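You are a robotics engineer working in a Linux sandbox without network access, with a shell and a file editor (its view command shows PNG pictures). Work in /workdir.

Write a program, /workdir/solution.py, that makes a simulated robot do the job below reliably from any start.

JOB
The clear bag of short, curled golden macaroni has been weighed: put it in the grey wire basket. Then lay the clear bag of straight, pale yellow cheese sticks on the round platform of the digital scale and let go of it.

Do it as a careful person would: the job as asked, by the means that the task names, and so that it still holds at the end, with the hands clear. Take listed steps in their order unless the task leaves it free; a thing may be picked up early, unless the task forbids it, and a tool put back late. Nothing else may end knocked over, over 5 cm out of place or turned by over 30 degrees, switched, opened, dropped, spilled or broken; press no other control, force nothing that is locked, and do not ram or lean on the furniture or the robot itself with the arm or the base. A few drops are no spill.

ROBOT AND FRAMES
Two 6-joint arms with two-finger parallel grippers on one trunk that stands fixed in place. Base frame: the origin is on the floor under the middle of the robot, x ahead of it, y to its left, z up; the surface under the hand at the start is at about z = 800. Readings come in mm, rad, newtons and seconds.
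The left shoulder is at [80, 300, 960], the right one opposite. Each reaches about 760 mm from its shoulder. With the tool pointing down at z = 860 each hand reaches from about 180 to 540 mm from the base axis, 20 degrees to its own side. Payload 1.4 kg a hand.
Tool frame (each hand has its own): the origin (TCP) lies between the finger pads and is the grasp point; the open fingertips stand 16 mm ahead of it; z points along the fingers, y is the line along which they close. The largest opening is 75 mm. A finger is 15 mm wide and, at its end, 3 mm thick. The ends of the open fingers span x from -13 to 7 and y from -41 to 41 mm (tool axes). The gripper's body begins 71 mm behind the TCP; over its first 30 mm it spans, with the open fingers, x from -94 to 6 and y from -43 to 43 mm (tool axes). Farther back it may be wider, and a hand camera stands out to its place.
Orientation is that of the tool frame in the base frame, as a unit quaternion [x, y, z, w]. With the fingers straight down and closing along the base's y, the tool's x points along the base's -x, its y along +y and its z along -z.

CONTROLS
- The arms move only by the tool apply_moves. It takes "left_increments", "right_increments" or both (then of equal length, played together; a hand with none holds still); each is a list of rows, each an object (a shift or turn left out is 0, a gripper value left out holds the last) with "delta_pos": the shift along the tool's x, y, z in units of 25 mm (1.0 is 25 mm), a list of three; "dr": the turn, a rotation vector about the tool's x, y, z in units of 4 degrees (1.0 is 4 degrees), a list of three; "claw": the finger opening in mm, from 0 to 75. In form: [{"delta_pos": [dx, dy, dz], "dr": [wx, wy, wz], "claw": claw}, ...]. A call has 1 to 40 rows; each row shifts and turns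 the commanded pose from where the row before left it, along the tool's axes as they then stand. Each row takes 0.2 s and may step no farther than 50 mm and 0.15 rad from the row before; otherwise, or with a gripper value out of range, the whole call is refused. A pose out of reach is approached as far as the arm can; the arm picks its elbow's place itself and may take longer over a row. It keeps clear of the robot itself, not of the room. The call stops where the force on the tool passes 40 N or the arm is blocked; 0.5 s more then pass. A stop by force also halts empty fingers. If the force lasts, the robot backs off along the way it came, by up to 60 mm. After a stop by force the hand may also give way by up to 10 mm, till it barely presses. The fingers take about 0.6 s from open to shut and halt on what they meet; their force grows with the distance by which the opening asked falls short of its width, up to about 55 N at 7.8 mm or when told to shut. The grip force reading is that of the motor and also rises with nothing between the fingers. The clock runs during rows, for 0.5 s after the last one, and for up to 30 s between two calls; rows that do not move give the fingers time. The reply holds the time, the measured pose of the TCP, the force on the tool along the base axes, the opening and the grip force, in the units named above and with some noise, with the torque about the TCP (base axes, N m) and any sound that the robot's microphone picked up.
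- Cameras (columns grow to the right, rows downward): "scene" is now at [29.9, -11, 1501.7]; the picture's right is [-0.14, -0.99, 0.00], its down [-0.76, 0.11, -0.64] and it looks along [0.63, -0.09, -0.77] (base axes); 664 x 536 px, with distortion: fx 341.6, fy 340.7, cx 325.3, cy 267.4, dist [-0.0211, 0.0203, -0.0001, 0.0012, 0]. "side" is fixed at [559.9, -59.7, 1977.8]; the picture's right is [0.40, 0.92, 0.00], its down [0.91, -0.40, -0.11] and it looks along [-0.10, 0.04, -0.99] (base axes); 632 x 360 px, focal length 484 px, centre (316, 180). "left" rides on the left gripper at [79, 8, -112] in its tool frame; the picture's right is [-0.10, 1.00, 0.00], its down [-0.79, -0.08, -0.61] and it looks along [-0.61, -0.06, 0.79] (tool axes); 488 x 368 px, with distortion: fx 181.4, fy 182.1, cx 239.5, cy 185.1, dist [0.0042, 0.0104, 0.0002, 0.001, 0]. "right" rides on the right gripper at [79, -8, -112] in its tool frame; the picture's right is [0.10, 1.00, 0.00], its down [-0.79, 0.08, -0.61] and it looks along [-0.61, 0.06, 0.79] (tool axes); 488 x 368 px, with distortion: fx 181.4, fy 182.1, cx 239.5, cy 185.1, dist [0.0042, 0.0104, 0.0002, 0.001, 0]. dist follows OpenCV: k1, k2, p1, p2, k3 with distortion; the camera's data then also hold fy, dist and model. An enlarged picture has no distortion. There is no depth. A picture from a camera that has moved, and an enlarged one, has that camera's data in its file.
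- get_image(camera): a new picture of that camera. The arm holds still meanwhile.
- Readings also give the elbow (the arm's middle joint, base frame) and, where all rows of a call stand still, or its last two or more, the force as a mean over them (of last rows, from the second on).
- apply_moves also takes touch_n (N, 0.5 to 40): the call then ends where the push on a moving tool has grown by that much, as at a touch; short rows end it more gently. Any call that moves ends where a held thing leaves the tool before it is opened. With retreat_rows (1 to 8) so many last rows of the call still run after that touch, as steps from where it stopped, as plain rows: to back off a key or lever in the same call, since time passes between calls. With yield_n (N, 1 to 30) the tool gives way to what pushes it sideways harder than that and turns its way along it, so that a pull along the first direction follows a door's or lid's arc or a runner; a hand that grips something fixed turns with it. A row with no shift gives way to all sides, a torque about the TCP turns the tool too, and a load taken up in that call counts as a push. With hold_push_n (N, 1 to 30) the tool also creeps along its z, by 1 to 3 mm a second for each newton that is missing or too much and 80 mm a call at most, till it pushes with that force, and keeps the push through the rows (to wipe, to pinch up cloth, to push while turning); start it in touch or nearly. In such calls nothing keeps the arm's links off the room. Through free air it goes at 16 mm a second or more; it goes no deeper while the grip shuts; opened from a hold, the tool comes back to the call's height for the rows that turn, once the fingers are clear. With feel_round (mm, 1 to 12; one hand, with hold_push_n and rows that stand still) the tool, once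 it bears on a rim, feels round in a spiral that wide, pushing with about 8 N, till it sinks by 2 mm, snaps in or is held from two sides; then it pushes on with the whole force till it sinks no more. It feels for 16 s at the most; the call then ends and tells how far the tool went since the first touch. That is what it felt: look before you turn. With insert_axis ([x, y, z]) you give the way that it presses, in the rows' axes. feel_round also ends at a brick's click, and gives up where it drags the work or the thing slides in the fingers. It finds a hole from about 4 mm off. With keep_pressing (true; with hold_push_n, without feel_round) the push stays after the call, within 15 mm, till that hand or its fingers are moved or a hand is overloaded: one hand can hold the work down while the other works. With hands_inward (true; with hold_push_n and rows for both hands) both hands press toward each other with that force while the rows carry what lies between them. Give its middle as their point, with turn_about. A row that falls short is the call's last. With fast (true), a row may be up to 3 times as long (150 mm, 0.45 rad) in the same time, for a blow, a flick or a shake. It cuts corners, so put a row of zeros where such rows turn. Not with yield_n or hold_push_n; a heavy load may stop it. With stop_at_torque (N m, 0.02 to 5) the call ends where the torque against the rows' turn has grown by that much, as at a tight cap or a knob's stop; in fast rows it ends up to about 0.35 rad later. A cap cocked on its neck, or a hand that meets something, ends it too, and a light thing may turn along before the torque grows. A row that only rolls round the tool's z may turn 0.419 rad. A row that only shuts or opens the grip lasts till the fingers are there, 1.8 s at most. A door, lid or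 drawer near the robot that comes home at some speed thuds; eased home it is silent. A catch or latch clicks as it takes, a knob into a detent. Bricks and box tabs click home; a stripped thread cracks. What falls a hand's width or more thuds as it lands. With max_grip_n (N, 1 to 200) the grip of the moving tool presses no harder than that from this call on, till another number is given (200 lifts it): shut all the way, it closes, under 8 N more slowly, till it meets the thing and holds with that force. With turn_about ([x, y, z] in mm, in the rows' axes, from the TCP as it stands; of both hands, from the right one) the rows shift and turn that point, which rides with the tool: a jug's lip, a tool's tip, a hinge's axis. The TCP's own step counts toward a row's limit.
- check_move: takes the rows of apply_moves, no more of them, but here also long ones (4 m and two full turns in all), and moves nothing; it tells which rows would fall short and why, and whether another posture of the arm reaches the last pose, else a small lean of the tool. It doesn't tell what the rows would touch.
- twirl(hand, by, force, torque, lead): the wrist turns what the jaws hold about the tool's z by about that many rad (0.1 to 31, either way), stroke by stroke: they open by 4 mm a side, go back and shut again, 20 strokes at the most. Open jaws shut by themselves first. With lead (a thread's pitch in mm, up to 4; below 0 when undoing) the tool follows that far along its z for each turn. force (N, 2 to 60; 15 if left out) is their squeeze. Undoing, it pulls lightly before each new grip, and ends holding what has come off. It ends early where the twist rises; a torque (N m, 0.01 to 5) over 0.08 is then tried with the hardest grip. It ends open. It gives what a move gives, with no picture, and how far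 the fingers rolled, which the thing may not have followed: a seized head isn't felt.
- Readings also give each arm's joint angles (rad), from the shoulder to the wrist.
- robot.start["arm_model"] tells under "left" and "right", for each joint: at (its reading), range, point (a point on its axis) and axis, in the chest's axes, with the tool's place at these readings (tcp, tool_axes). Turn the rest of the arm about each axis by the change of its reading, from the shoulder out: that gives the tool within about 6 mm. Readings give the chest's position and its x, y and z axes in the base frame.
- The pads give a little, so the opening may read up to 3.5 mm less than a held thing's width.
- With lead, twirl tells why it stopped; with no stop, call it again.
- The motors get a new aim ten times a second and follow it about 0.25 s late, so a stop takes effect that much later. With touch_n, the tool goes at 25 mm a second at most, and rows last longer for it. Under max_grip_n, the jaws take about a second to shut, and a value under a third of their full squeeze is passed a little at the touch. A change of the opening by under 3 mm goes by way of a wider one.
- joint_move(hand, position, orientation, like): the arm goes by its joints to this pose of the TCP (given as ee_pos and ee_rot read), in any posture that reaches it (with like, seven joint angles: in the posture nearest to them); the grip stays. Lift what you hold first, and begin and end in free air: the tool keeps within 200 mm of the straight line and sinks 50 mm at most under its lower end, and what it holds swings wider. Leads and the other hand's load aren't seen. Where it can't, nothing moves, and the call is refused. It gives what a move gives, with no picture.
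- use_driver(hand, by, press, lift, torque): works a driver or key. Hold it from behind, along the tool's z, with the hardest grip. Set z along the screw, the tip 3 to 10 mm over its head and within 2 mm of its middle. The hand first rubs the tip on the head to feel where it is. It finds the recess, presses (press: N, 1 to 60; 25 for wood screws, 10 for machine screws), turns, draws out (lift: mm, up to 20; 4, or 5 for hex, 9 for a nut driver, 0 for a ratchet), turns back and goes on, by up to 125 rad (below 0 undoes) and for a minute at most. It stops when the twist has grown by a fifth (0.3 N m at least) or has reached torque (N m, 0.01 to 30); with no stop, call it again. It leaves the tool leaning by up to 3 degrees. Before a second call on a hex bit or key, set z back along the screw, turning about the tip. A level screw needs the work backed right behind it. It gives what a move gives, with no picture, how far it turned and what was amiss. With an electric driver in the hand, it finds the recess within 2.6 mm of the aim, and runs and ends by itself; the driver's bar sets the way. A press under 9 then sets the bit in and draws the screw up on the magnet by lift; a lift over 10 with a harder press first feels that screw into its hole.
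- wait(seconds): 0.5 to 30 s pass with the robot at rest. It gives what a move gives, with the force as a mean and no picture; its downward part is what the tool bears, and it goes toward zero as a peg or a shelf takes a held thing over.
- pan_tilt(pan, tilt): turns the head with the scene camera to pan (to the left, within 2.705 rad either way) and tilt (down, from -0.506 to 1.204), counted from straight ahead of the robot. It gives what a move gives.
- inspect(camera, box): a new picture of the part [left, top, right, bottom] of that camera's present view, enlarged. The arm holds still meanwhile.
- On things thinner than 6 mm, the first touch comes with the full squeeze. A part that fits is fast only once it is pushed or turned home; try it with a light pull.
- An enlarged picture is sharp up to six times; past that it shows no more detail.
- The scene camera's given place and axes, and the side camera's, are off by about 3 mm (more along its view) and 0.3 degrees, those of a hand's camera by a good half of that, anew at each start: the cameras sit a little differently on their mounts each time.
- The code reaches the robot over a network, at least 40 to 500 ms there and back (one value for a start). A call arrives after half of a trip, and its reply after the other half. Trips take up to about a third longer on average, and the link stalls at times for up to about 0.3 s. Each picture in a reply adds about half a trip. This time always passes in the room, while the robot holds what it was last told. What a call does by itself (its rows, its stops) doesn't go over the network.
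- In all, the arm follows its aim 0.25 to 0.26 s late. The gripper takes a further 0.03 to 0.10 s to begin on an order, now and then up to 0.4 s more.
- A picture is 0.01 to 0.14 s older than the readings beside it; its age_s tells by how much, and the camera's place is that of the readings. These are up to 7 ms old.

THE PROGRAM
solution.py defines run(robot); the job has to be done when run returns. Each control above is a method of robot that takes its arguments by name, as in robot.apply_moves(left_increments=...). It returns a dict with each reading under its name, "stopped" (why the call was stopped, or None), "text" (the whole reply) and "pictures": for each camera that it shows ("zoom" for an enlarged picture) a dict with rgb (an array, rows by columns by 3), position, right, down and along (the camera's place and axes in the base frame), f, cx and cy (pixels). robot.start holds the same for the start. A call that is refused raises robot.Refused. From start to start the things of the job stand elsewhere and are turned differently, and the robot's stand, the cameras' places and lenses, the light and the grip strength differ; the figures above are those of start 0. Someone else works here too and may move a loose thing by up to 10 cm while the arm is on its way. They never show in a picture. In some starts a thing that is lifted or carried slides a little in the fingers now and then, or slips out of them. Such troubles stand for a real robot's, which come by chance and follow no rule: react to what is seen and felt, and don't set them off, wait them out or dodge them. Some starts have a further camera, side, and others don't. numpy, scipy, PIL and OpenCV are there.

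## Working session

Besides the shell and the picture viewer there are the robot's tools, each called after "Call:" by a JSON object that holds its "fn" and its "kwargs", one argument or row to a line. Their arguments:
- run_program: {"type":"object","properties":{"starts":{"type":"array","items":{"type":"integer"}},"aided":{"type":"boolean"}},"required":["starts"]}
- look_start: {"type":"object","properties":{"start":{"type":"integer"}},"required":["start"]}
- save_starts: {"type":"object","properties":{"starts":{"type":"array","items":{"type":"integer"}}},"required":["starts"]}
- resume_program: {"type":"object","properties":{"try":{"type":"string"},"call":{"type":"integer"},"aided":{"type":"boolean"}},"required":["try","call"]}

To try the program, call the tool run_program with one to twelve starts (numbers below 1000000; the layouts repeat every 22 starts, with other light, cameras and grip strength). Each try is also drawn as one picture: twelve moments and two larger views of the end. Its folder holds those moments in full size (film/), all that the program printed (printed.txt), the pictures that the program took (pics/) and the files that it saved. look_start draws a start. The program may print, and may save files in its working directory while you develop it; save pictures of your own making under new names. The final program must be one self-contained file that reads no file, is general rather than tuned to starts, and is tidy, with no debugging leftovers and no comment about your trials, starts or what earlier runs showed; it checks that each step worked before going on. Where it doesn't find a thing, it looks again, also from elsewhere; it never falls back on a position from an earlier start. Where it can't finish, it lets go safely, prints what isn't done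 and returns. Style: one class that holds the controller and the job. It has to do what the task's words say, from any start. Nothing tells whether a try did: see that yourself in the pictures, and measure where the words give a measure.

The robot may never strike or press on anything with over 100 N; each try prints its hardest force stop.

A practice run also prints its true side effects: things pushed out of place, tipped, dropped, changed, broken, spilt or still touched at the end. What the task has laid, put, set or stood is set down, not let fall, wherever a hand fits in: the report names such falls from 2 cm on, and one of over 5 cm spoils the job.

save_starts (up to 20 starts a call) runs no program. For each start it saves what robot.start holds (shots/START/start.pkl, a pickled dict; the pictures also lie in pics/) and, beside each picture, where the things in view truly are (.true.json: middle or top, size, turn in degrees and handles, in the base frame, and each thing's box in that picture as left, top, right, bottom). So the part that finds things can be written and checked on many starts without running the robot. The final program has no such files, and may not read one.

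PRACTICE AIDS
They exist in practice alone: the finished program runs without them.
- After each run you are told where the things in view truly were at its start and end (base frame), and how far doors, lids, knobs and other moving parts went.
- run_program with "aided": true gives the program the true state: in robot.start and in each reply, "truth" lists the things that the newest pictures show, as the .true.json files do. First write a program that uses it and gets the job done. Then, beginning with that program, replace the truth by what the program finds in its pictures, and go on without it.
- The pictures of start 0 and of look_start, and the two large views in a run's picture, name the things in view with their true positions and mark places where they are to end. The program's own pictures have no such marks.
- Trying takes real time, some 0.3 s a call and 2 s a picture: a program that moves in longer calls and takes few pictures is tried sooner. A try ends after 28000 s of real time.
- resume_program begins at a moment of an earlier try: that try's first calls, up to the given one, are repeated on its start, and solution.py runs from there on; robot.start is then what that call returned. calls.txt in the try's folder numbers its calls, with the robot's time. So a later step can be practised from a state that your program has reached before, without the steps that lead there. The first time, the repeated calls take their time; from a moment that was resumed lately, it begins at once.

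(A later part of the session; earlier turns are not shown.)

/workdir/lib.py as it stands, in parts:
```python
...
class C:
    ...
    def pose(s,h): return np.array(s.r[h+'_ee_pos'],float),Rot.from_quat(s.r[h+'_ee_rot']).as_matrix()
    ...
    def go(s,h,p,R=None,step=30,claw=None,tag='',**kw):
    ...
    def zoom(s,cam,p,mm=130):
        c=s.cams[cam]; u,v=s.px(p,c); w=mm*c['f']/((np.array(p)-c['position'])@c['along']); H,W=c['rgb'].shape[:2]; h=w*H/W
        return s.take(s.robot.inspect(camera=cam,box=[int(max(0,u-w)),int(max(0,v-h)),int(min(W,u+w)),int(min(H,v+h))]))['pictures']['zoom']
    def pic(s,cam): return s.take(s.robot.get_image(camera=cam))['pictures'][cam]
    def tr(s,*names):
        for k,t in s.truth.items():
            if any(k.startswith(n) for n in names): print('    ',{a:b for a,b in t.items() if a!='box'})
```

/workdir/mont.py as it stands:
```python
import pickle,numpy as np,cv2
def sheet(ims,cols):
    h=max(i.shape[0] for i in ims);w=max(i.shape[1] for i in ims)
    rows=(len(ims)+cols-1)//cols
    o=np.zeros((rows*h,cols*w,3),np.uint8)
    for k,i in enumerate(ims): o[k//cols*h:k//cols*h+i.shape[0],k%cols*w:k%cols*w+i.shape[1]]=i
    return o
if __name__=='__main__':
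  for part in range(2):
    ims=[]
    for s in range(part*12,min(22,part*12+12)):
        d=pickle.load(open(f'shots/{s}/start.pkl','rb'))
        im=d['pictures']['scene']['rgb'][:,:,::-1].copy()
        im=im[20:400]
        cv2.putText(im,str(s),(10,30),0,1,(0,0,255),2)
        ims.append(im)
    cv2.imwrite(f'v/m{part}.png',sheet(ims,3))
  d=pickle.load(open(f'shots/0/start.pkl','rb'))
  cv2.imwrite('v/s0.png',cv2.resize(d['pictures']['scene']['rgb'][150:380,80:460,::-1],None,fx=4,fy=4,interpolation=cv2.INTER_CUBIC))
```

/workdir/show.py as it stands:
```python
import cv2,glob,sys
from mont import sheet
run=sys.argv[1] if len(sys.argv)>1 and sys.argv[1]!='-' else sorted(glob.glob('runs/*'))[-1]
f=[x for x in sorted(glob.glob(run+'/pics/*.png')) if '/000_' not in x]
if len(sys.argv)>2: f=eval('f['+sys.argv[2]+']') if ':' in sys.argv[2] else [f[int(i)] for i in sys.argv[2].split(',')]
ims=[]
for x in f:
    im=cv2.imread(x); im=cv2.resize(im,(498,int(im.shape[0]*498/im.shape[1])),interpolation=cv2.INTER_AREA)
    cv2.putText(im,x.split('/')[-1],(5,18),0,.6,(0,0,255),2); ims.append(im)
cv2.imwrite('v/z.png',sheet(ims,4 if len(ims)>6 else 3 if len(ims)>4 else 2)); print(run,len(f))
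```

Call:
{"fn": "run_program", "kwargs": {
  "starts": [12,10,18,3,0,26],
  "aided": true
}}

```text
start 12: the program ran to its end; ended at 102 s after 66 calls; force stops 0; side effects: none; picture: runs/008_start12/film.png
truly, at the start (base frame, mm): macaroni snack bag middle [615.0, 9.0, 851.0], turned -90.0 degrees; delivery basket middle [560.0, -230.0, 875.0], turned 0.0 degrees; cheese stick bag middle [729.0, 280.0, 813.0], turned -93.0 degrees; round scale platform middle [600.0, 0.0, 831.0], turned -90.0 degrees; tare key middle [500.0, -42.0, 826.0], slid to -0.0 (shut 0.0, open 2.0); power key middle [500.0, -19.0, 826.0], slid to -0.0 (shut 0.0, open 2.0); digital scale middle [570.0, 0.0, 814.0], turned -90.0 degrees; see-through lid middle [713.0, -441.0, 806.0], turned -42.0 degrees; round flowered jar middle [619.0, -618.0, 886.0], turned 110.0 degrees
truly, at the end (base frame, mm): macaroni snack bag middle [526.0, -265.0, 818.0]; delivery basket middle [517.0, -290.0, 875.0], turned 0.0 degrees; cheese stick bag middle [623.0, -18.0, 846.0]; round scale platform middle [599.0, 0.0, 831.0], turned -92.0 degrees; bucket lid middle [622.0, -622.0, 981.0], turned -90.0 degrees; round flowered jar middle [619.0, -618.0, 886.0], turned 110.0 degrees
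truly, parts that move: tare key slides from 0 (shut) to 2 (open) mm: -0 at the start, -0 to -0 on the way, -0 at the end; power key slides from 0 (shut) to 2 (open) mm: -0 at the start, -0 to -0 on the way, -0 at the end; tape roll turns from 0 (shut) to 360 (open) degrees: 0 at the start, 0 to 0 on the way, 0 at the end
Done: the macaroni bag is in the basket and the cheese stick bag lies on the scale.

start 10: the program ran to its end; ended at 71 s after 48 calls; force stops 0; side effects: macaroni bag on the floor; picture: runs/008_start10/film.png
truly, at the start (base frame, mm): macaroni snack bag middle [615.0, 59.0, 851.0], turned -90.0 degrees; delivery basket middle [560.0, -180.0, 875.0], turned 0.0 degrees; cheese stick bag middle [567.0, 238.0, 813.0], turned -92.0 degrees; round scale platform middle [600.0, 50.0, 831.0], turned -90.0 degrees; power key middle [500.0, 31.0, 826.0], slid to -0.0 (shut 0.0, open 2.0); digital scale middle [570.0, 50.0, 814.0], turned -90.0 degrees; tare key middle [500.0, 8.0, 826.0], slid to -0.0 (shut 0.0, open 2.0); round flowered jar middle [619.0, -568.0, 886.0], turned 110.0 degrees; see-through lid middle [713.0, -391.0, 806.0], turned -42.0 degrees; bucket lid middle [622.0, -572.0, 981.0], turned -90.0 degrees
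truly, at the end (base frame, mm): macaroni snack bag middle [235.0, -342.0, 13.0]; delivery basket middle [560.0, -180.0, 875.0], turned 0.0 degrees; cheese stick bag middle [567.0, 238.0, 813.0], turned -92.0 degrees; round scale platform middle [601.0, 51.0, 831.0], turned -91.0 degrees; bucket lid middle [634.0, -576.0, 981.0], turned -89.0 degrees; round flowered jar middle [619.0, -568.0, 886.0], turned 110.0 degrees
truly, parts that move: power key slides from 0 (shut) to 2 (open) mm: -0 at the start, -0 to -0 on the way, -0 at the end; tare key slides from 0 (shut) to 2 (open) mm: -0 at the start, -0 to -0 on the way, -0 at the end; tape roll turns from 0 (shut) to 360 (open) degrees: 0 at the start, 0 to 0 on the way, 0 at the end
Not done: put the macaroni bag in the basket and lay the cheese stick bag on the scale (the macaroni bag is nowhere to be seen).

start 18: the program ran to its end; ended at 132 s after 63 calls; force stops 0; side effects: none; picture: runs/008_start18/film.png
truly, at the start (base frame, mm): macaroni snack bag middle [565.0, 9.0, 851.0], turned -90.0 degrees; delivery basket middle [461.0, -189.0, 875.0], turned -178.0 degrees; cheese stick bag middle [599.0, 168.0, 813.0], turned -87.0 degrees; round scale platform middle [550.0, 0.0, 831.0], turned -90.0 degrees; tare key middle [450.0, -42.0, 826.0], slid to -0.0 (shut 0.0, open 2.0); power key middle [450.0, -19.0, 826.0], slid to -0.0 (shut 0.0, open 2.0); digital scale middle [520.0, 0.0, 814.0], turned -90.0 degrees; spiral cracker middle [711.0, -215.0, 816.0], turned -80.0 degrees; spiral cracker middle [733.0, -212.0, 823.0], turned 29.0 degrees; see-through lid middle [663.0, -441.0, 806.0], turned -42.0 degrees; spiral cracker middle [758.0, -261.0, 816.0],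 turned -5.0 degrees; spiral cracker middle [762.0, -235.0, 821.0], turned -20.0 degrees; spiral cracker middle [762.0, -211.0, 816.0], turned 10.0 degrees; spiral cracker middle [786.0, -229.0, 827.0], turned 5.0 degrees; zip bag bundle middle [797.0, -259.0, 806.0], turned -91.0 degrees; spiral cracker middle [805.0, -226.0, 821.0], turned -70.0 degrees
truly, at the end (base frame, mm): macaroni snack bag middle [494.0, -179.0, 818.0]; delivery basket middle [462.0, -190.0, 875.0], turned -178.0 degrees; cheese stick bag middle [546.0, -9.0, 849.0]; round scale platform middle [551.0, -1.0, 831.0], turned -92.0 degrees; bucket lid middle [572.0, -622.0, 981.0], turned -90.0 degrees; round flowered jar middle [569.0, -618.0, 886.0], turned 110.0 degrees; see-through lid middle [663.0, -441.0, 806.0], turned -42.0 degrees
truly, parts that move: tare key slides from 0 (shut) to 2 (open) mm: -0 at the start, -0 to -0 on the way, -0 at the end; power key slides from 0 (shut) to 2 (open) mm: -0 at the start, -0 to -0 on the way, -0 at the end; tape roll turns from 0 (shut) to 360 (open) degrees: 0 at the start, 0 to 0 on the way, 0 at the end
Done: the macaroni bag is in the basket and the cheese stick bag lies on the scale.

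start 3: the program ran to its end; ended at 98 s after 61 calls; force stops 0; side effects: macaroni bag was dropped, not set down; macaroni snack bag was let fall 19 cm into its place; picture: runs/008_start3/film.png
truly, at the start (base frame, mm): macaroni snack bag middle [565.0, 59.0, 851.0], turned -90.0 degrees; delivery basket middle [510.0, -180.0, 875.0], turned 0.0 degrees; cheese stick bag middle [502.0, 362.0, 813.0], turned 42.0 degrees; round scale platform middle [550.0, 50.0, 831.0], turned -90.0 degrees; round flowered jar middle [569.0, -568.0, 886.0], turned 110.0 degrees; bucket lid middle [572.0, -572.0, 981.0], turned -90.0 degrees; power key middle [450.0, 31.0, 826.0], slid to -0.0 (shut 0.0, open 2.0); digital scale middle [520.0, 50.0, 814.0], turned -90.0 degrees; see-through lid middle [663.0, -391.0, 806.0], turned -42.0 degrees; tare key middle [450.0, 8.0, 826.0], slid to -0.0 (shut 0.0, open 2.0); spiral cracker middle [771.0, -347.0, 878.0], turned -118.0 degrees; spiral cracker middle [778.0, -375.0, 870.0], turned -113.0 degrees; snack label middle [765.0, 147.0, 809.0], turned -80.0 degrees; spiral cracker middle [784.0, -362.0, 899.0], turned -104.0 degrees; spiral cracker middle [789.0, -399.0, 893.0], turned 24.0 degrees; spiral cracker middle [787.0, -373.0, 844.0], turned 129.0 degrees
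truly, at the end (base frame, mm): macaroni snack bag middle [481.0, -214.0, 819.0]; delivery basket middle [510.0, -180.0, 875.0], turned 0.0 degrees; cheese stick bag middle [547.0, 73.0, 845.0]; round scale platform middle [551.0, 50.0, 831.0], turned -89.0 degrees; bucket lid middle [572.0, -572.0, 981.0], turned -90.0 degrees; round flowered jar middle [569.0, -568.0, 886.0], turned 110.0 degrees; see-through lid middle [663.0, -391.0, 806.0], turned -42.0 degrees
truly, parts that move: power key slides from 0 (shut) to 2 (open) mm: -0 at the start, -0 to -0 on the way, -0 at the end; tare key slides from 0 (shut) to 2 (open) mm: -0 at the start, -0 to -0 on the way, -0 at the end; second bag cabinet drawer slides from 0 (shut) to 455 (open) mm: 0 at the start, 0 to 0 on the way, 0 at the end
Done: the macaroni bag is in the basket and the cheese stick bag lies on the scale.

start 0: the program ran to its end; ended at 102 s after 66 calls; force stops 0; side effects: none; picture: runs/008_start0/film.png
truly, at the start (base frame, mm): macaroni snack bag middle [565.0, 59.0, 851.0], turned -90.0 degrees; delivery basket middle [510.0, -180.0, 875.0], turned 0.0 degrees; cheese stick bag middle [680.0, 353.0, 813.0], turned 51.0 degrees; round scale platform middle [550.0, 50.0, 831.0], turned -90.0 degrees; round flowered jar middle [569.0, -568.0, 886.0], turned 110.0 degrees; bucket lid middle [572.0, -572.0, 981.0], turned -90.0 degrees; power key middle [450.0, 31.0, 826.0], slid to -0.0 (shut 0.0, open 2.0); digital scale middle [520.0, 50.0, 814.0], turned -90.0 degrees; see-through lid middle [663.0, -391.0, 806.0], turned -42.0 degrees; tare key middle [450.0, 8.0, 826.0], slid to -0.0 (shut 0.0, open 2.0); cracker crumb middle [745.0, -326.0,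 803.0], turned -90.0 degrees; spiral cracker middle [771.0, -347.0, 878.0], turned -118.0 degrees; spiral cracker middle [778.0, -375.0, 870.0], turned -113.0 degrees; label backing middle [764.0, 149.0, 808.0], turned -30.0 degrees; snack label middle [765.0, 147.0, 809.0], turned -80.0 degrees; spiral cracker middle [784.0, -362.0, 899.0], turned -104.0 degrees
truly, at the end (base frame, mm): macaroni snack bag middle [472.0, -249.0, 819.0]; delivery basket middle [469.0, -232.0, 875.0], turned 0.0 degrees; cheese stick bag middle [540.0, 50.0, 848.0]; round scale platform middle [551.0, 49.0, 831.0], turned -90.0 degrees; bucket lid middle [572.0, -572.0, 981.0], turned -90.0 degrees; round flowered jar middle [569.0, -568.0, 886.0], turned 110.0 degrees; see-through lid middle [663.0, -391.0, 806.0], turned -42.0 degrees
truly, parts that move: power key slides from 0 (shut) to 2 (open) mm: -0 at the start, -0 to -0 on the way, -0 at the end; tare key slides from 0 (shut) to 2 (open) mm: -0 at the start, -0 to -0 on the way, -0 at the end
Done: the macaroni bag is in the basket and the cheese stick bag lies on the scale.

start 26: the program ran to its end; ended at 109 s after 63 calls; force stops 0; side effects: none; picture: runs/008_start26/film.png
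truly, at the start (base frame, mm): macaroni snack bag middle [515.0, 9.0, 851.0], turned -90.0 degrees; delivery basket middle [460.0, -230.0, 875.0], turned 0.0 degrees; cheese stick bag middle [503.0, 233.0, 813.0], turned 52.0 degrees; round scale platform middle [500.0, 0.0, 831.0], turned -90.0 degrees; tare key middle [400.0, -42.0, 826.0], slid to -0.0 (shut 0.0, open 2.0); power key middle [400.0, -19.0, 826.0], slid to -0.0 (shut 0.0, open 2.0); digital scale middle [470.0, 0.0, 814.0], turned -90.0 degrees; spiral cracker middle [661.0, -215.0, 816.0], turned -80.0 degrees; spiral cracker middle [683.0, -212.0, 823.0], turned 29.0 degrees; see-through lid middle [613.0, -441.0, 806.0], turned -42.0 degrees; spiral cracker middle [708.0, -261.0, 816.0], turned -5.0 degrees; spiral cracker middle [712.0, -235.0, 821.0], turned -20.0 degrees; spiral cracker middle [712.0, -211.0, 816.0], turned 10.0 degrees; cracker crumb middle [695.0, -376.0, 803.0], turned -90.0 degrees; spiral cracker middle [736.0, -229.0, 827.0], turned 5.0 degrees; zip bag bundle middle [747.0, -259.0, 806.0], turned -91.0 degrees
truly, at the end (base frame, mm): macaroni snack bag middle [431.0, -239.0, 819.0]; delivery basket middle [434.0, -228.0, 875.0], turned 0.0 degrees; cheese stick bag middle [489.0, 15.0, 847.0]; round scale platform middle [501.0, 0.0, 831.0], turned -90.0 degrees; bucket lid middle [522.0, -622.0, 981.0], turned -90.0 degrees; round flowered jar middle [519.0, -618.0, 886.0], turned 110.0 degrees; see-through lid middle [613.0, -441.0, 806.0], turned -42.0 degrees; tare key middle [400.0, -42.0, 826.0], slid to -0.0 (shut 0.0, open 2.0)
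truly, parts that move: tare key slides from 0 (shut) to 2 (open) mm: -0 at the start, -0 to -0 on the way, -0 at the end; power key slides from 0 (shut) to 2 (open) mm: -0 at the start, -0 to -0 on the way, -0 at the end; tape roll turns from 0 (shut) to 360 (open) degrees: 0 at the start, 0 to 0 on the way, 0 at the end
Done: the macaroni bag is in the basket and the cheese stick bag lies on the scale.
```

```bash
cd /workdir; cut -c1-210 runs/008_start10/detail.txt | sed -n '7,62p'; echo ======; cut -c1-210 runs/008_start3/detail.txt | sed -n '14,50p'
```

```text
3 [4] park/travel l p[ 300.1  422.7 1035.1] e[ 0.1  2.7 -1.9] ori[20. 10.  0.] F[3 3 2] gap 74.7 gf 0.2   
4 [7] park/travel r p[ 299.3 -418.2 1038. ] e[-0.7  1.8  1. ] ori[-20.  10.   0.] F[2 0 1] gap 74.9 gf 0.0   
5 inspect survey/look
    > best_frame (array([601.,  54.,   0.]), 0.89)
    > best_frame (array([ 561., -175.,    0.]), 0.56)
    > find_bags [{'middle': array([543.3, 242.8]), 'area': np.int64(7068), 'hue': 49.2, 'support': 800.0}, {'middle': array([604.6,  60.5]), 'area': np.int64(10908), 'hue': 44.9, 'support': 836.0}]
    > in_place False
    > plan_descent None
    > plan_descent [ 600.  -174.9 1037.    -1.    42.     0. ] [ 600.  -174.9  821.    -1.    22.     0. ] room 32
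    > plan_descent [583.   55.8 966.   26.   48.    0. ] [583.   55.8 852.   26.   42.    0. ] room 31
6 [10] pick_up/set_grip r p[ 299.3 -418.2 1037.9] e[-0.7  1.8  0.9] ori[-20.  10.   0.] F[1 0 1] gap 74.9 gf 0.1   
7 [14] pick_up/travel r p[585.4  53.9 972.2] e[ 2.4 -1.9  6.2] ori[26. 48.  0.] F[-9 -7 -3] gap 74.9 gf 0.0   
8 inspect still_there/look
    > find_bags [{'middle': array([543. , 242.3]), 'area': np.int64(7040), 'hue': 49.2, 'support': 800.0}, {'middle': array([604.3,  60.7]), 'area': np.int64(10956), 'hue': 44.5, 'support': 836.0}]
    > still_there True
9 [16] g/touch_down r p[582.4  55.6 886.8] e[-0.6 -0.2  6.8] ori[26. 42.  0.] F[3 2 0] gap 74.9 gf 0.1   
10 [17] g/touch_down r p[585.   56.  884.4] e[ 1.7  0.1 11.4] ori[26.  41.8  0. ] F[2 1 2] gap 74.9 gf 0.0   
11 [18] g/touch_down r p[585.9  57.5 876.8] e[ 3.6  1.8 10.8] ori[26.  41.5  0. ] F[4 4 2] gap 74.9 gf 0.1   
12 [19] g/touch_down r p[586.1  57.3 874.8] e[ 5.2  2.4 15.8] ori[26.  40.9  0. ] F[6 4 5] gap 74.8 gf 0.2   
13 [20] g/touch_down r p[585.6  56.8 872.8] e[ 6.2  2.7 20.8] ori[26.  40.4  0. ] F[8 6 5] gap 74.8 gf 0.2   
14 [21] g/touch_down r p[585.1  57.2 869.7] e[ 7.   3.6 24.7] ori[26.  39.9  0. ] F[-8 -6  2] gap 74.8 gf 0.0   
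15 [23] g/touch_down r p[586.8  56.3 864.7] e[ 9.8  3.4 26.7] ori[26.  39.5  0. ] F[-10  -6   3] gap 74.8 gf 0.2   
16 [24] g/touch_down r p[587.2  57.7 862.6] e[12.1  5.1 31.6] ori[26. 39.  0.] F[4 2 6] gap 74.8 gf 0.1   
17 [25] g/touch_down r p[586.4  57.6 860.5] e[13.3  5.9 36.5] ori[26.  38.4  0. ] F[6 5 6] gap 74.8 gf 0.0   
18 [26] g/touch_down r p[586.2  57.4 859.4] e[14.8  6.7 42.4] ori[26.  37.8  0. ] F[1 0 8] gap 74.8 gf 0.0   
      T maca [611.  54. 848.]  lowcorner 841 top 878
    > touch_down True
19 [30] pick_up/set_grip r p[591.8  57.4 861.1] e[20.4  6.7 44.1] ori[26.  37.8  0. ] F[-2 -1  7] gap 4.3 gf 29.8   
20 [33] pick_up/rise r p[583.3  54.6 891.7] e[ 0.3 -1.2  1.7] ori[26. 42.  0.] F[ 1 -1 -1] gap 2.7 gf 28.8   
      T maca [605.  53. 874.]  lowcorner 862 top 898
    > pick_up True
    > plan_descent [ 600.  -174.9 1037.    -1.    42.     0. ] [ 600.  -174.9  821.    -1.    22.     0. ] room 32
21 [36] deliver/travel r p[ 596.  -172.1 1023.4] e[ -4.    2.8 -13.6] ori[-1. 42.  0.] F[-2 -1 -2] gap 3.2 gf 30.1   
      T maca [ 615. -177. 1004.]  lowcorner 980 top 1030
    > holding True
22 inspect place_has_moved/look
    > best_frame (array([ 560., -175.,    0.]), 0.5)
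    > place_has_moved False
23 [40] g/touch_down r p[ 598.7 -172.5  847.8] e[-1.3  2.4 -1.2] ori[-1. 22.  0.] F[3 1 2] gap 2.3 gf 27.4   
      T maca [ 612. -175.  828.]  lowcorner 808 top 865
24 [41] g/touch_down r p[ 599.4 -171.5  843.1] e[-1.3  4.6  1.1] ori[-1. 22.  0.] F[-2  0  1] gap 2.3 gf 27.2   
25 [42] g/touch_down r p[ 599.6 -170.8  837. ] e[-1.4  7.   2. ] ori[-1. 22.  0.] F[7 2 4] gap 2.8 gf 28.9   
      T maca [ 613. -174.  822.]  lowcorner 809 top 853
26 [43] g/touch_down r p[ 600.6 -170.8  835.4] e[-0.6  9.   7.4] ori[-1. 22.  0.] F[3 2 3] gap 2.8 gf 27.5   
27 [44] g/touch_down r p[ 600.9 -170.7  833.1] e[ 0.  11.2 12.1] ori[-1.  21.9  0. ] F[6 4 4] gap 2.8 gf 28.3   
28 [45] g/touch_down r p[ 601.2 -171.5  831.8] e[ 0.8 12.5 17.8] ori[-1.  21.7  0. ] F[4 3 6] gap 2.8 gf 28.3   
    > touch_down True
29 [46] deliver/let_go r p[ 601.  -169.8  835.9] e[ 1.   5.1 10.1] ori[-1. 22.  0.] F[-16  -4   0] gap 2.8 gf 27.5   
30 [48] let_go/set_grip r p[ 602.1 -174.6  834.2] e[2.1 0.3 8.4] ori[-1. 22.  0.] F[2 0 2] gap 74.6 gf 0.0   
      T maca [ 627. -149.  819.]  lowcorner 808 top 844
31 [52] let_go/rise r p[ 598.6 -175.5 1025.7] e[ -1.4  -0.6 -11.3] ori[-1. 42.  0.] F[-3  0 -2] gap 74.9 gf 0.4   
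      T maca [ 625. -149. 1014.]  lowcorner 990 top 1037
32 [56] park/travel r p[ 301.1 -419.6 1033.6] e[ 1.1  0.4 -3.4] ori[-20.  10.   0.] F[0 1 0] gap 74.9 gf 0.1   
      T maca [ 330. -397. 1014.]  lowcorner 973 top 1060
33 inspect survey/look
    > best_frame (array([602.,  54.,   0.]), 0.89)
======
    > plan_descent None
    > plan_descent [ 506.  -182.  1037.    -0.2   22.     0. ] [ 506.  -182.   821.    -0.2    0.     0. ] room 32
    > plan_descent [545.   49.3 966.   28.1  40.    0. ] [545.   49.3 852.   28.1  34.    0. ] room 35
6 [9] pick_up/set_grip r p[ 301.  -418.7 1037.6] e[1.  1.3 0.6] ori[-20.  10.   0.] F[ 2 -1  2] gap 75.0 gf 0.1   
7 [13] pick_up/travel r p[547.   44.9 971.2] e[ 2.  -4.4  5.2] ori[28.1 40.   0. ] F[-3 -3 -1] gap 75.0 gf 0.1   
8 inspect still_there/look
    > find_bags [{'middle': array([552.2,  53.1]), 'area': np.int64(10796), 'hue': 45.6, 'support': 836.0}]
    > still_there True
9 [15] g/touch_down r p[544.8  48.4 886.3] e[-0.2 -0.9  6.3] ori[28.1 34.   0. ] F[-11  -9  -2] gap 75.0 gf 0.0   
10 [16] g/touch_down r p[545.9  48.9 882. ] e[ 0.9 -0.8  9. ] ori[28.1 33.8  0. ] F[-7 -6  0] gap 75.0 gf 0.0   
11 [17] g/touch_down r p[547.1  49.8 876.9] e[ 2.5 -0.1 10.9] ori[28.1 33.5  0. ] F[-3 -2  2] gap 75.0 gf 0.2   
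12 [18] g/touch_down r p[546.9  49.6 872.1] e[ 3.4 -0.1 13.1] ori[28.1 33.1  0. ] F[-4 -1  1] gap 75.0 gf 0.0   
13 [19] g/touch_down r p[547.2  49.9 869.1] e[ 4.7  0.4 17.1] ori[28.1 32.8  0. ] F[-8 -6  2] gap 75.0 gf 0.1   
14 [20] g/touch_down r p[547.5  50.9 865. ] e[ 6.1  1.7 20. ] ori[28.1 32.4  0. ] F[3 2 5] gap 74.9 gf 0.0   
15 [21] g/touch_down r p[546.7  50.3 862. ] e[ 6.6  1.9 24. ] ori[28.1 31.9  0. ] F[6 3 8] gap 74.9 gf 0.1   
16 [22] g/touch_down r p[547.3  48.8 860.6] e[ 8.1  0.9 29.6] ori[28.1 31.6  0. ] F[-11  -8   4] gap 74.9 gf 0.2   
      T maca [560.  55. 849.]  lowcorner 839 top 873
17 [23] g/touch_down r p[547.7  50.2 858.5] e[ 9.6  2.1 34.5] ori[28.1 31.4  0. ] F[2 3 8] gap 74.9 gf 0.1   
18 [24] g/touch_down r p[551.2  53.1 857.9] e[14.5  5.4 40.9] ori[28.1 31.1  0. ] F[ 3  2 10] gap 74.9 gf 0.1   
    > touch_down True
19 [29] pick_up/set_grip r p[556.3  53.7 860.7] e[19.6  6.  43.7] ori[28.1 31.1  0. ] F[-1 -1  9] gap 6.7 gf 27.8   
      T maca [574.  54. 850.]  lowcorner 840 top 874
20 [32] pick_up/rise r p[543.1  47.2 888.4] e[-1.9 -2.1 -1.6] ori[28.1 34.   0. ] F[-10  -7  -2] gap 4.6 gf 30.5   
      T maca [558.  50. 873.]  lowcorner 863 top 897
    > pick_up True
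    > plan_descent [ 506.  -182.  1037.    -0.2   22.     0. ] [ 506.  -182.   821.    -0.2    0.     0. ] room 32
21 [35] deliver/travel r p[ 507.1 -183.  1034.5] e[ 1.1 -1.  -2.5] ori[-0.2 22.   0. ] F[3 1 1] gap 4.8 gf 30.9   
      T maca [ 520. -184. 1017.]  lowcorner 986 top 1046
    > holding True
22 inspect place_has_moved/look
    > best_frame (array([ 506., -183.,    0.]), 0.49)
    > place_has_moved False
23 [38] g/touch_down r p[ 505.2 -182.5  853.8] e[-0.8 -0.5  4.8] ori[-0.2  0.   0. ] F[6 2 2] gap 4.7 gf 32.7   
      T maca [ 516. -183.  836.]  lowcorner 806 top 872
24 [39] g/touch_down r p[ 506.7 -182.4  849.6] e[ 0.3 -0.7  7.6] ori[-0.2 -0.2  0. ] F[0 0 1] gap 4.7 gf 32.2   
25 [40] g/touch_down r p[ 504.7 -182.9  841.2] e[-1.3 -1.3  6.2] ori[-0.2 -0.5  0. ] F[-8 -1  1] gap 4.7 gf 32.0   
      T maca [ 517. -182.  826.]  lowcorner 806 top 853
```

View /workdir/runs/008_start10/film.png

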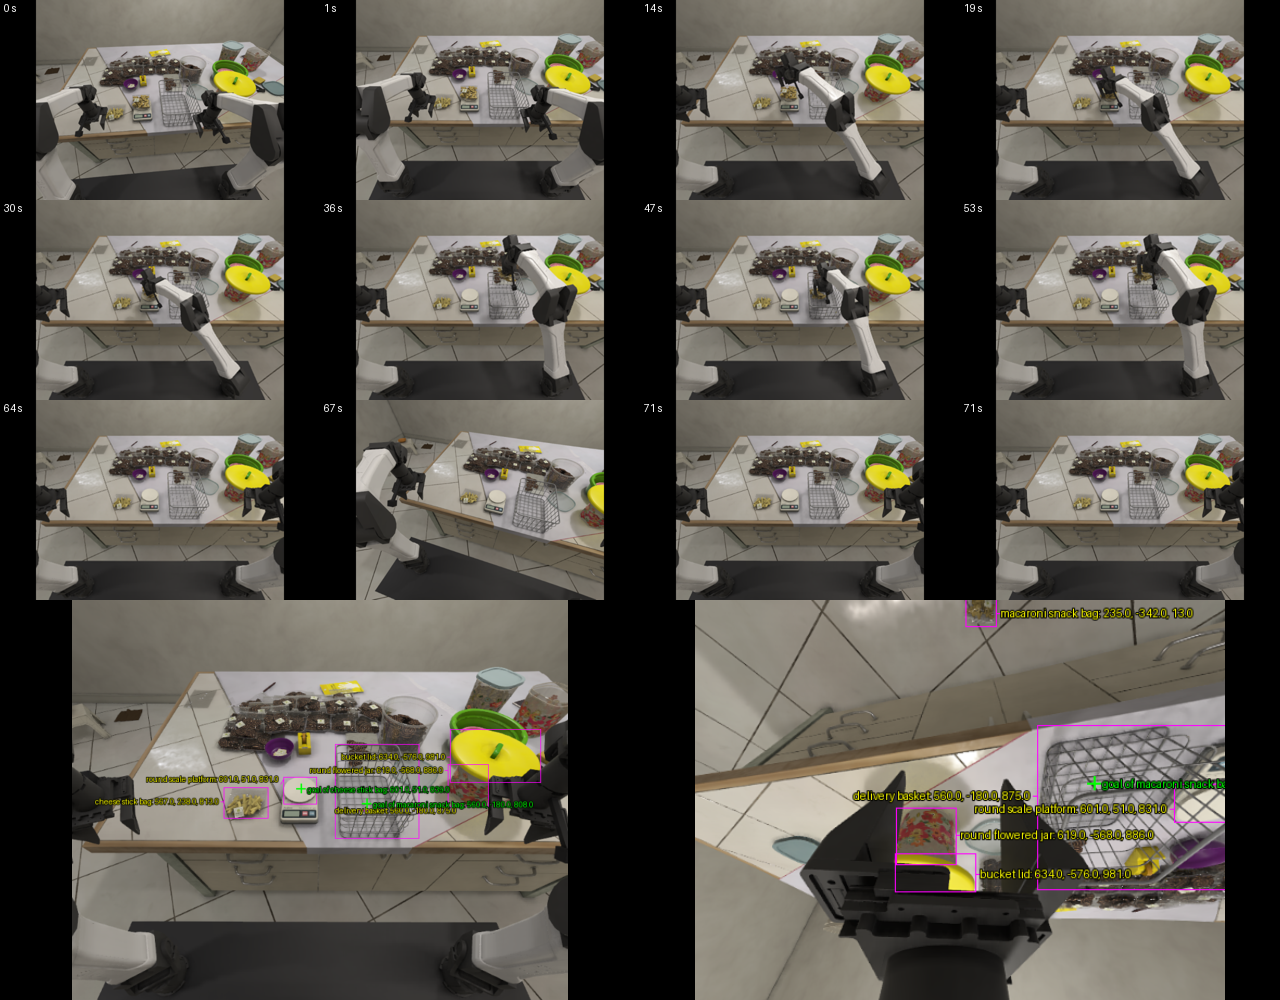

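```bash
cd /workdir; cut -c1-170 runs/008_start3/detail.txt | sed -n '51,66p'; grep -n "T deli\|T digi\|has_moved True" -B1 runs/008_start{0,12,26}/detail.txt | cut -c1-170| grep -v "^--" | grep -v ":[1-4]:\|-[1-4]-"; sed -n '28,33p' runs/008_start10/calls.txt | cut -c1-150
cat > e4.py <<'E'
def run(robot):
    c=C(robot); h='right'
    c.pic('scene'); p=c.pose(h)[0]
    c.pic('right'); c.zoom('scene',p,130)
    c.go(h,p+[0,0,70],step=10)
    c.pic('right'); c.zoom('scene',p+[0,0,50],130); c.tr('maca')
E
cat lib.py e4.py > solution.py
```

```text
26 [41] g/touch_down r p[ 505.2 -183.2  838.1] e[-1.5 -2.1 10.1] ori[-0.2 -0.3  0. ] F[ 0 -1  2] gap 4.7 gf 32.9   
27 [42] g/touch_down r p[ 504.5 -183.2  832.8] e[-2.6 -2.7 11.8] ori[-0.2 -0.2  0. ] F[3 1 4] gap 4.7 gf 32.7   
      T maca [ 517. -183.  820.]  lowcorner 806 top 846
28 [43] g/touch_down r p[ 503.8 -182.8  829.8] e[-4.  -2.9 15.8] ori[-0.2  0.   0. ] F[6 1 6] gap 4.9 gf 32.2   
    > touch_down True
29 [44] deliver/let_go r p[ 503.6 -183.5  831.3] e[-2.4 -1.5  7.5] ori[-0.2  0.   0. ] F[2 0 3] gap 4.9 gf 31.9   
30 [46] let_go/set_grip r p[ 502.5 -182.8  833.1] e[-3.5 -0.8  9.3] ori[-0.2  0.   0. ] F[-4 -1  0] gap 74.9 gf 0.1   
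      T maca [ 519. -206.  823.]  lowcorner 820 top 845
31 [51] let_go/rise r p[ 505.2 -182.7 1029.8] e[-0.8 -0.7 -7.2] ori[-0.2 22.   0. ] F[5 1 2] gap 74.9 gf 0.0   
      T maca [ 523. -206. 1018.]  lowcorner 994 top 1055
32 [54] park/travel r p[ 301.3 -421.6 1037.6] e[ 1.3 -1.6  0.6] ori[-20.  10.   0.] F[3 0 1] gap 74.9 gf 0.0   
      T maca [ 481. -214.  819.]  lowcorner 810 top 841
33 inspect survey/look
    > best_frame (array([549.,  48.,   0.]), 0.89)
    > best_frame (array([ 505., -182.,    0.]), 0.5)
    > find_bags [{'middle': array([ 475.4, -218.7]), 'area': np.int64(6848), 'hue': 45.8, 'support': 805.0}, {'middle': array([508.7, 339.3]), 'area': np.int64(7736), 'hu
runs/008_start0/detail.txt-18-7 [13] pick_up/travel r p[550.7  54.  971.1] e[ 2.1 -2.1  5.1] ori[28.5 42.   0. ] F[-5 -5 -2] gap 75.3 gf 0.0   
runs/008_start0/detail.txt:19:      T deli [ 469. -232.  875.] 0.0 
runs/008_start0/detail.txt-46-    > best_frame (array([ 471., -227.,    0.]), 0.4)
runs/008_start0/detail.txt:47:    > place_has_moved True
runs/008_start12/detail.txt-18-7 [13] pick_up/travel r p[605.9  -2.3 970. ] e[ 2.2 -4.8  4. ] ori[29.1 46.   0. ] F[7 4 4] gap 75.0 gf 0.1   
runs/008_start12/detail.txt:19:      T deli [ 517. -290.  875.] 0.0 
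runs/008_start12/detail.txt-45-    > best_frame (array([ 523., -290.,    0.]), 0.45)
runs/008_start12/detail.txt:46:    > place_has_moved True
runs/008_start26/detail.txt-18-7 [15] pick_up/travel r p[499.6  10.7 970. ] e[-1.4 -1.3  4. ] ori[35.3 28.   0. ] F[-10  -7  -4] gap 74.9 gf 0.2   
runs/008_start26/detail.txt:19:      T deli [ 434. -214.  875.] 0.0 
runs/008_start26/detail.txt-46-    > best_frame (array([ 434., -206.,    1.]), 0.44)
runs/008_start26/detail.txt:47:    > place_has_moved True
runs/008_start26/detail.txt-67-      T maca [ 439. -238.  820.]  lowcorner 809 top 843
runs/008_start26/detail.txt:68:      T deli [ 434. -228.  875.] 0.0 
28 44.8 s apply_moves
29 46.0 s apply_moves
30 47.5 s apply_moves
31 52.5 s apply_moves
32 56.0 s apply_moves
33 56.1 s inspect
```

Call:
{"fn": "resume_program", "kwargs": {
  "try": "008_start10",
  "call": 30,
  "aided": true
}}

```text
start 10: the program ran to its end; ended at 51 s after 6 calls; force stops 0; side effects: macaroni bag is still touched; picture: runs/009_start10/film.png
truly, at the start (base frame, mm): macaroni snack bag middle [615.0, 59.0, 851.0], turned -90.0 degrees; delivery basket middle [560.0, -180.0, 875.0], turned 0.0 degrees; cheese stick bag middle [567.0, 238.0, 813.0], turned -92.0 degrees; round scale platform middle [600.0, 50.0, 831.0], turned -90.0 degrees; power key middle [500.0, 31.0, 826.0], slid to -0.0 (shut 0.0, open 2.0); digital scale middle [570.0, 50.0, 814.0], turned -90.0 degrees; tare key middle [500.0, 8.0, 826.0], slid to -0.0 (shut 0.0, open 2.0); round flowered jar middle [619.0, -568.0, 886.0], turned 110.0 degrees; see-through lid middle [713.0, -391.0, 806.0], turned -42.0 degrees; bucket lid middle [622.0, -572.0, 981.0], turned -90.0 degrees
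truly, at the end (base frame, mm): macaroni snack bag middle [619.0, -151.0, 877.0]; delivery basket middle [560.0, -180.0, 875.0], turned 0.0 degrees; cheese stick bag middle [567.0, 238.0, 813.0], turned -92.0 degrees; round scale platform middle [601.0, 51.0, 831.0], turned -91.0 degrees; spiral cracker middle [761.0, -165.0, 816.0], turned -80.0 degrees; spiral cracker middle [783.0, -162.0, 823.0], turned 29.0 degrees; tare key middle [500.0, 8.0, 826.0], slid to -0.0 (shut 0.0, open 2.0); spiral cracker middle [808.0, -211.0, 816.0], turned -5.0 degrees; spiral cracker middle [812.0, -185.0, 821.0], turned -20.0 degrees; spiral cracker middle [812.0, -161.0, 816.0], turned 10.0 degrees; power key middle [500.0, 31.0, 826.0], slid to -0.0 (shut 0.0, open 2.0); digital scale middle [570.0, 50.0, 814.0], turned -90.0 degrees; spiral cracker middle [836.0, -179.0, 827.0], turned 5.0 degrees; see-through lid middle [713.0, -391.0, 806.0], turned -42.0 degrees; cracker crumb middle [795.0, -326.0, 803.0], turned -90.0 degrees; zip bag bundle middle [847.0, -209.0, 806.0], turned -91.0 degrees
truly, parts that move: power key slides from 0 (shut) to 2 (open) mm: -0 at the start, -0 to -0 on the way, -0 at the end; tare key slides from 0 (shut) to 2 (open) mm: -0 at the start, -0 to -0 on the way, -0 at the end; tape roll turns from 0 (shut) to 360 (open) degrees: 0 at the start, 0 to 0 on the way, 0 at the end
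[50.3]  right p[ 597.9 -176.6  894.9] err[-4.2 -1.8 -9.7] rot[-0.4  0.7  0. ] F[-0.7 -0.2 -0.2] gap 74.7 gf 0.1 stop None []
     {'name': 'macaroni snack bag', 'centre': [619.0, -151.0, 877.0], 'corners': [[677.0, -208.0, 878.0], [678.0, -87.0, 859.0], [559.0, -104.0, 870.0], [567.0, -219.0, 900.0]], 'top_z': 906.0}
```

```bash
cd /workdir; python3 show.py - -4:
```

```text
runs/009_start10 4
```

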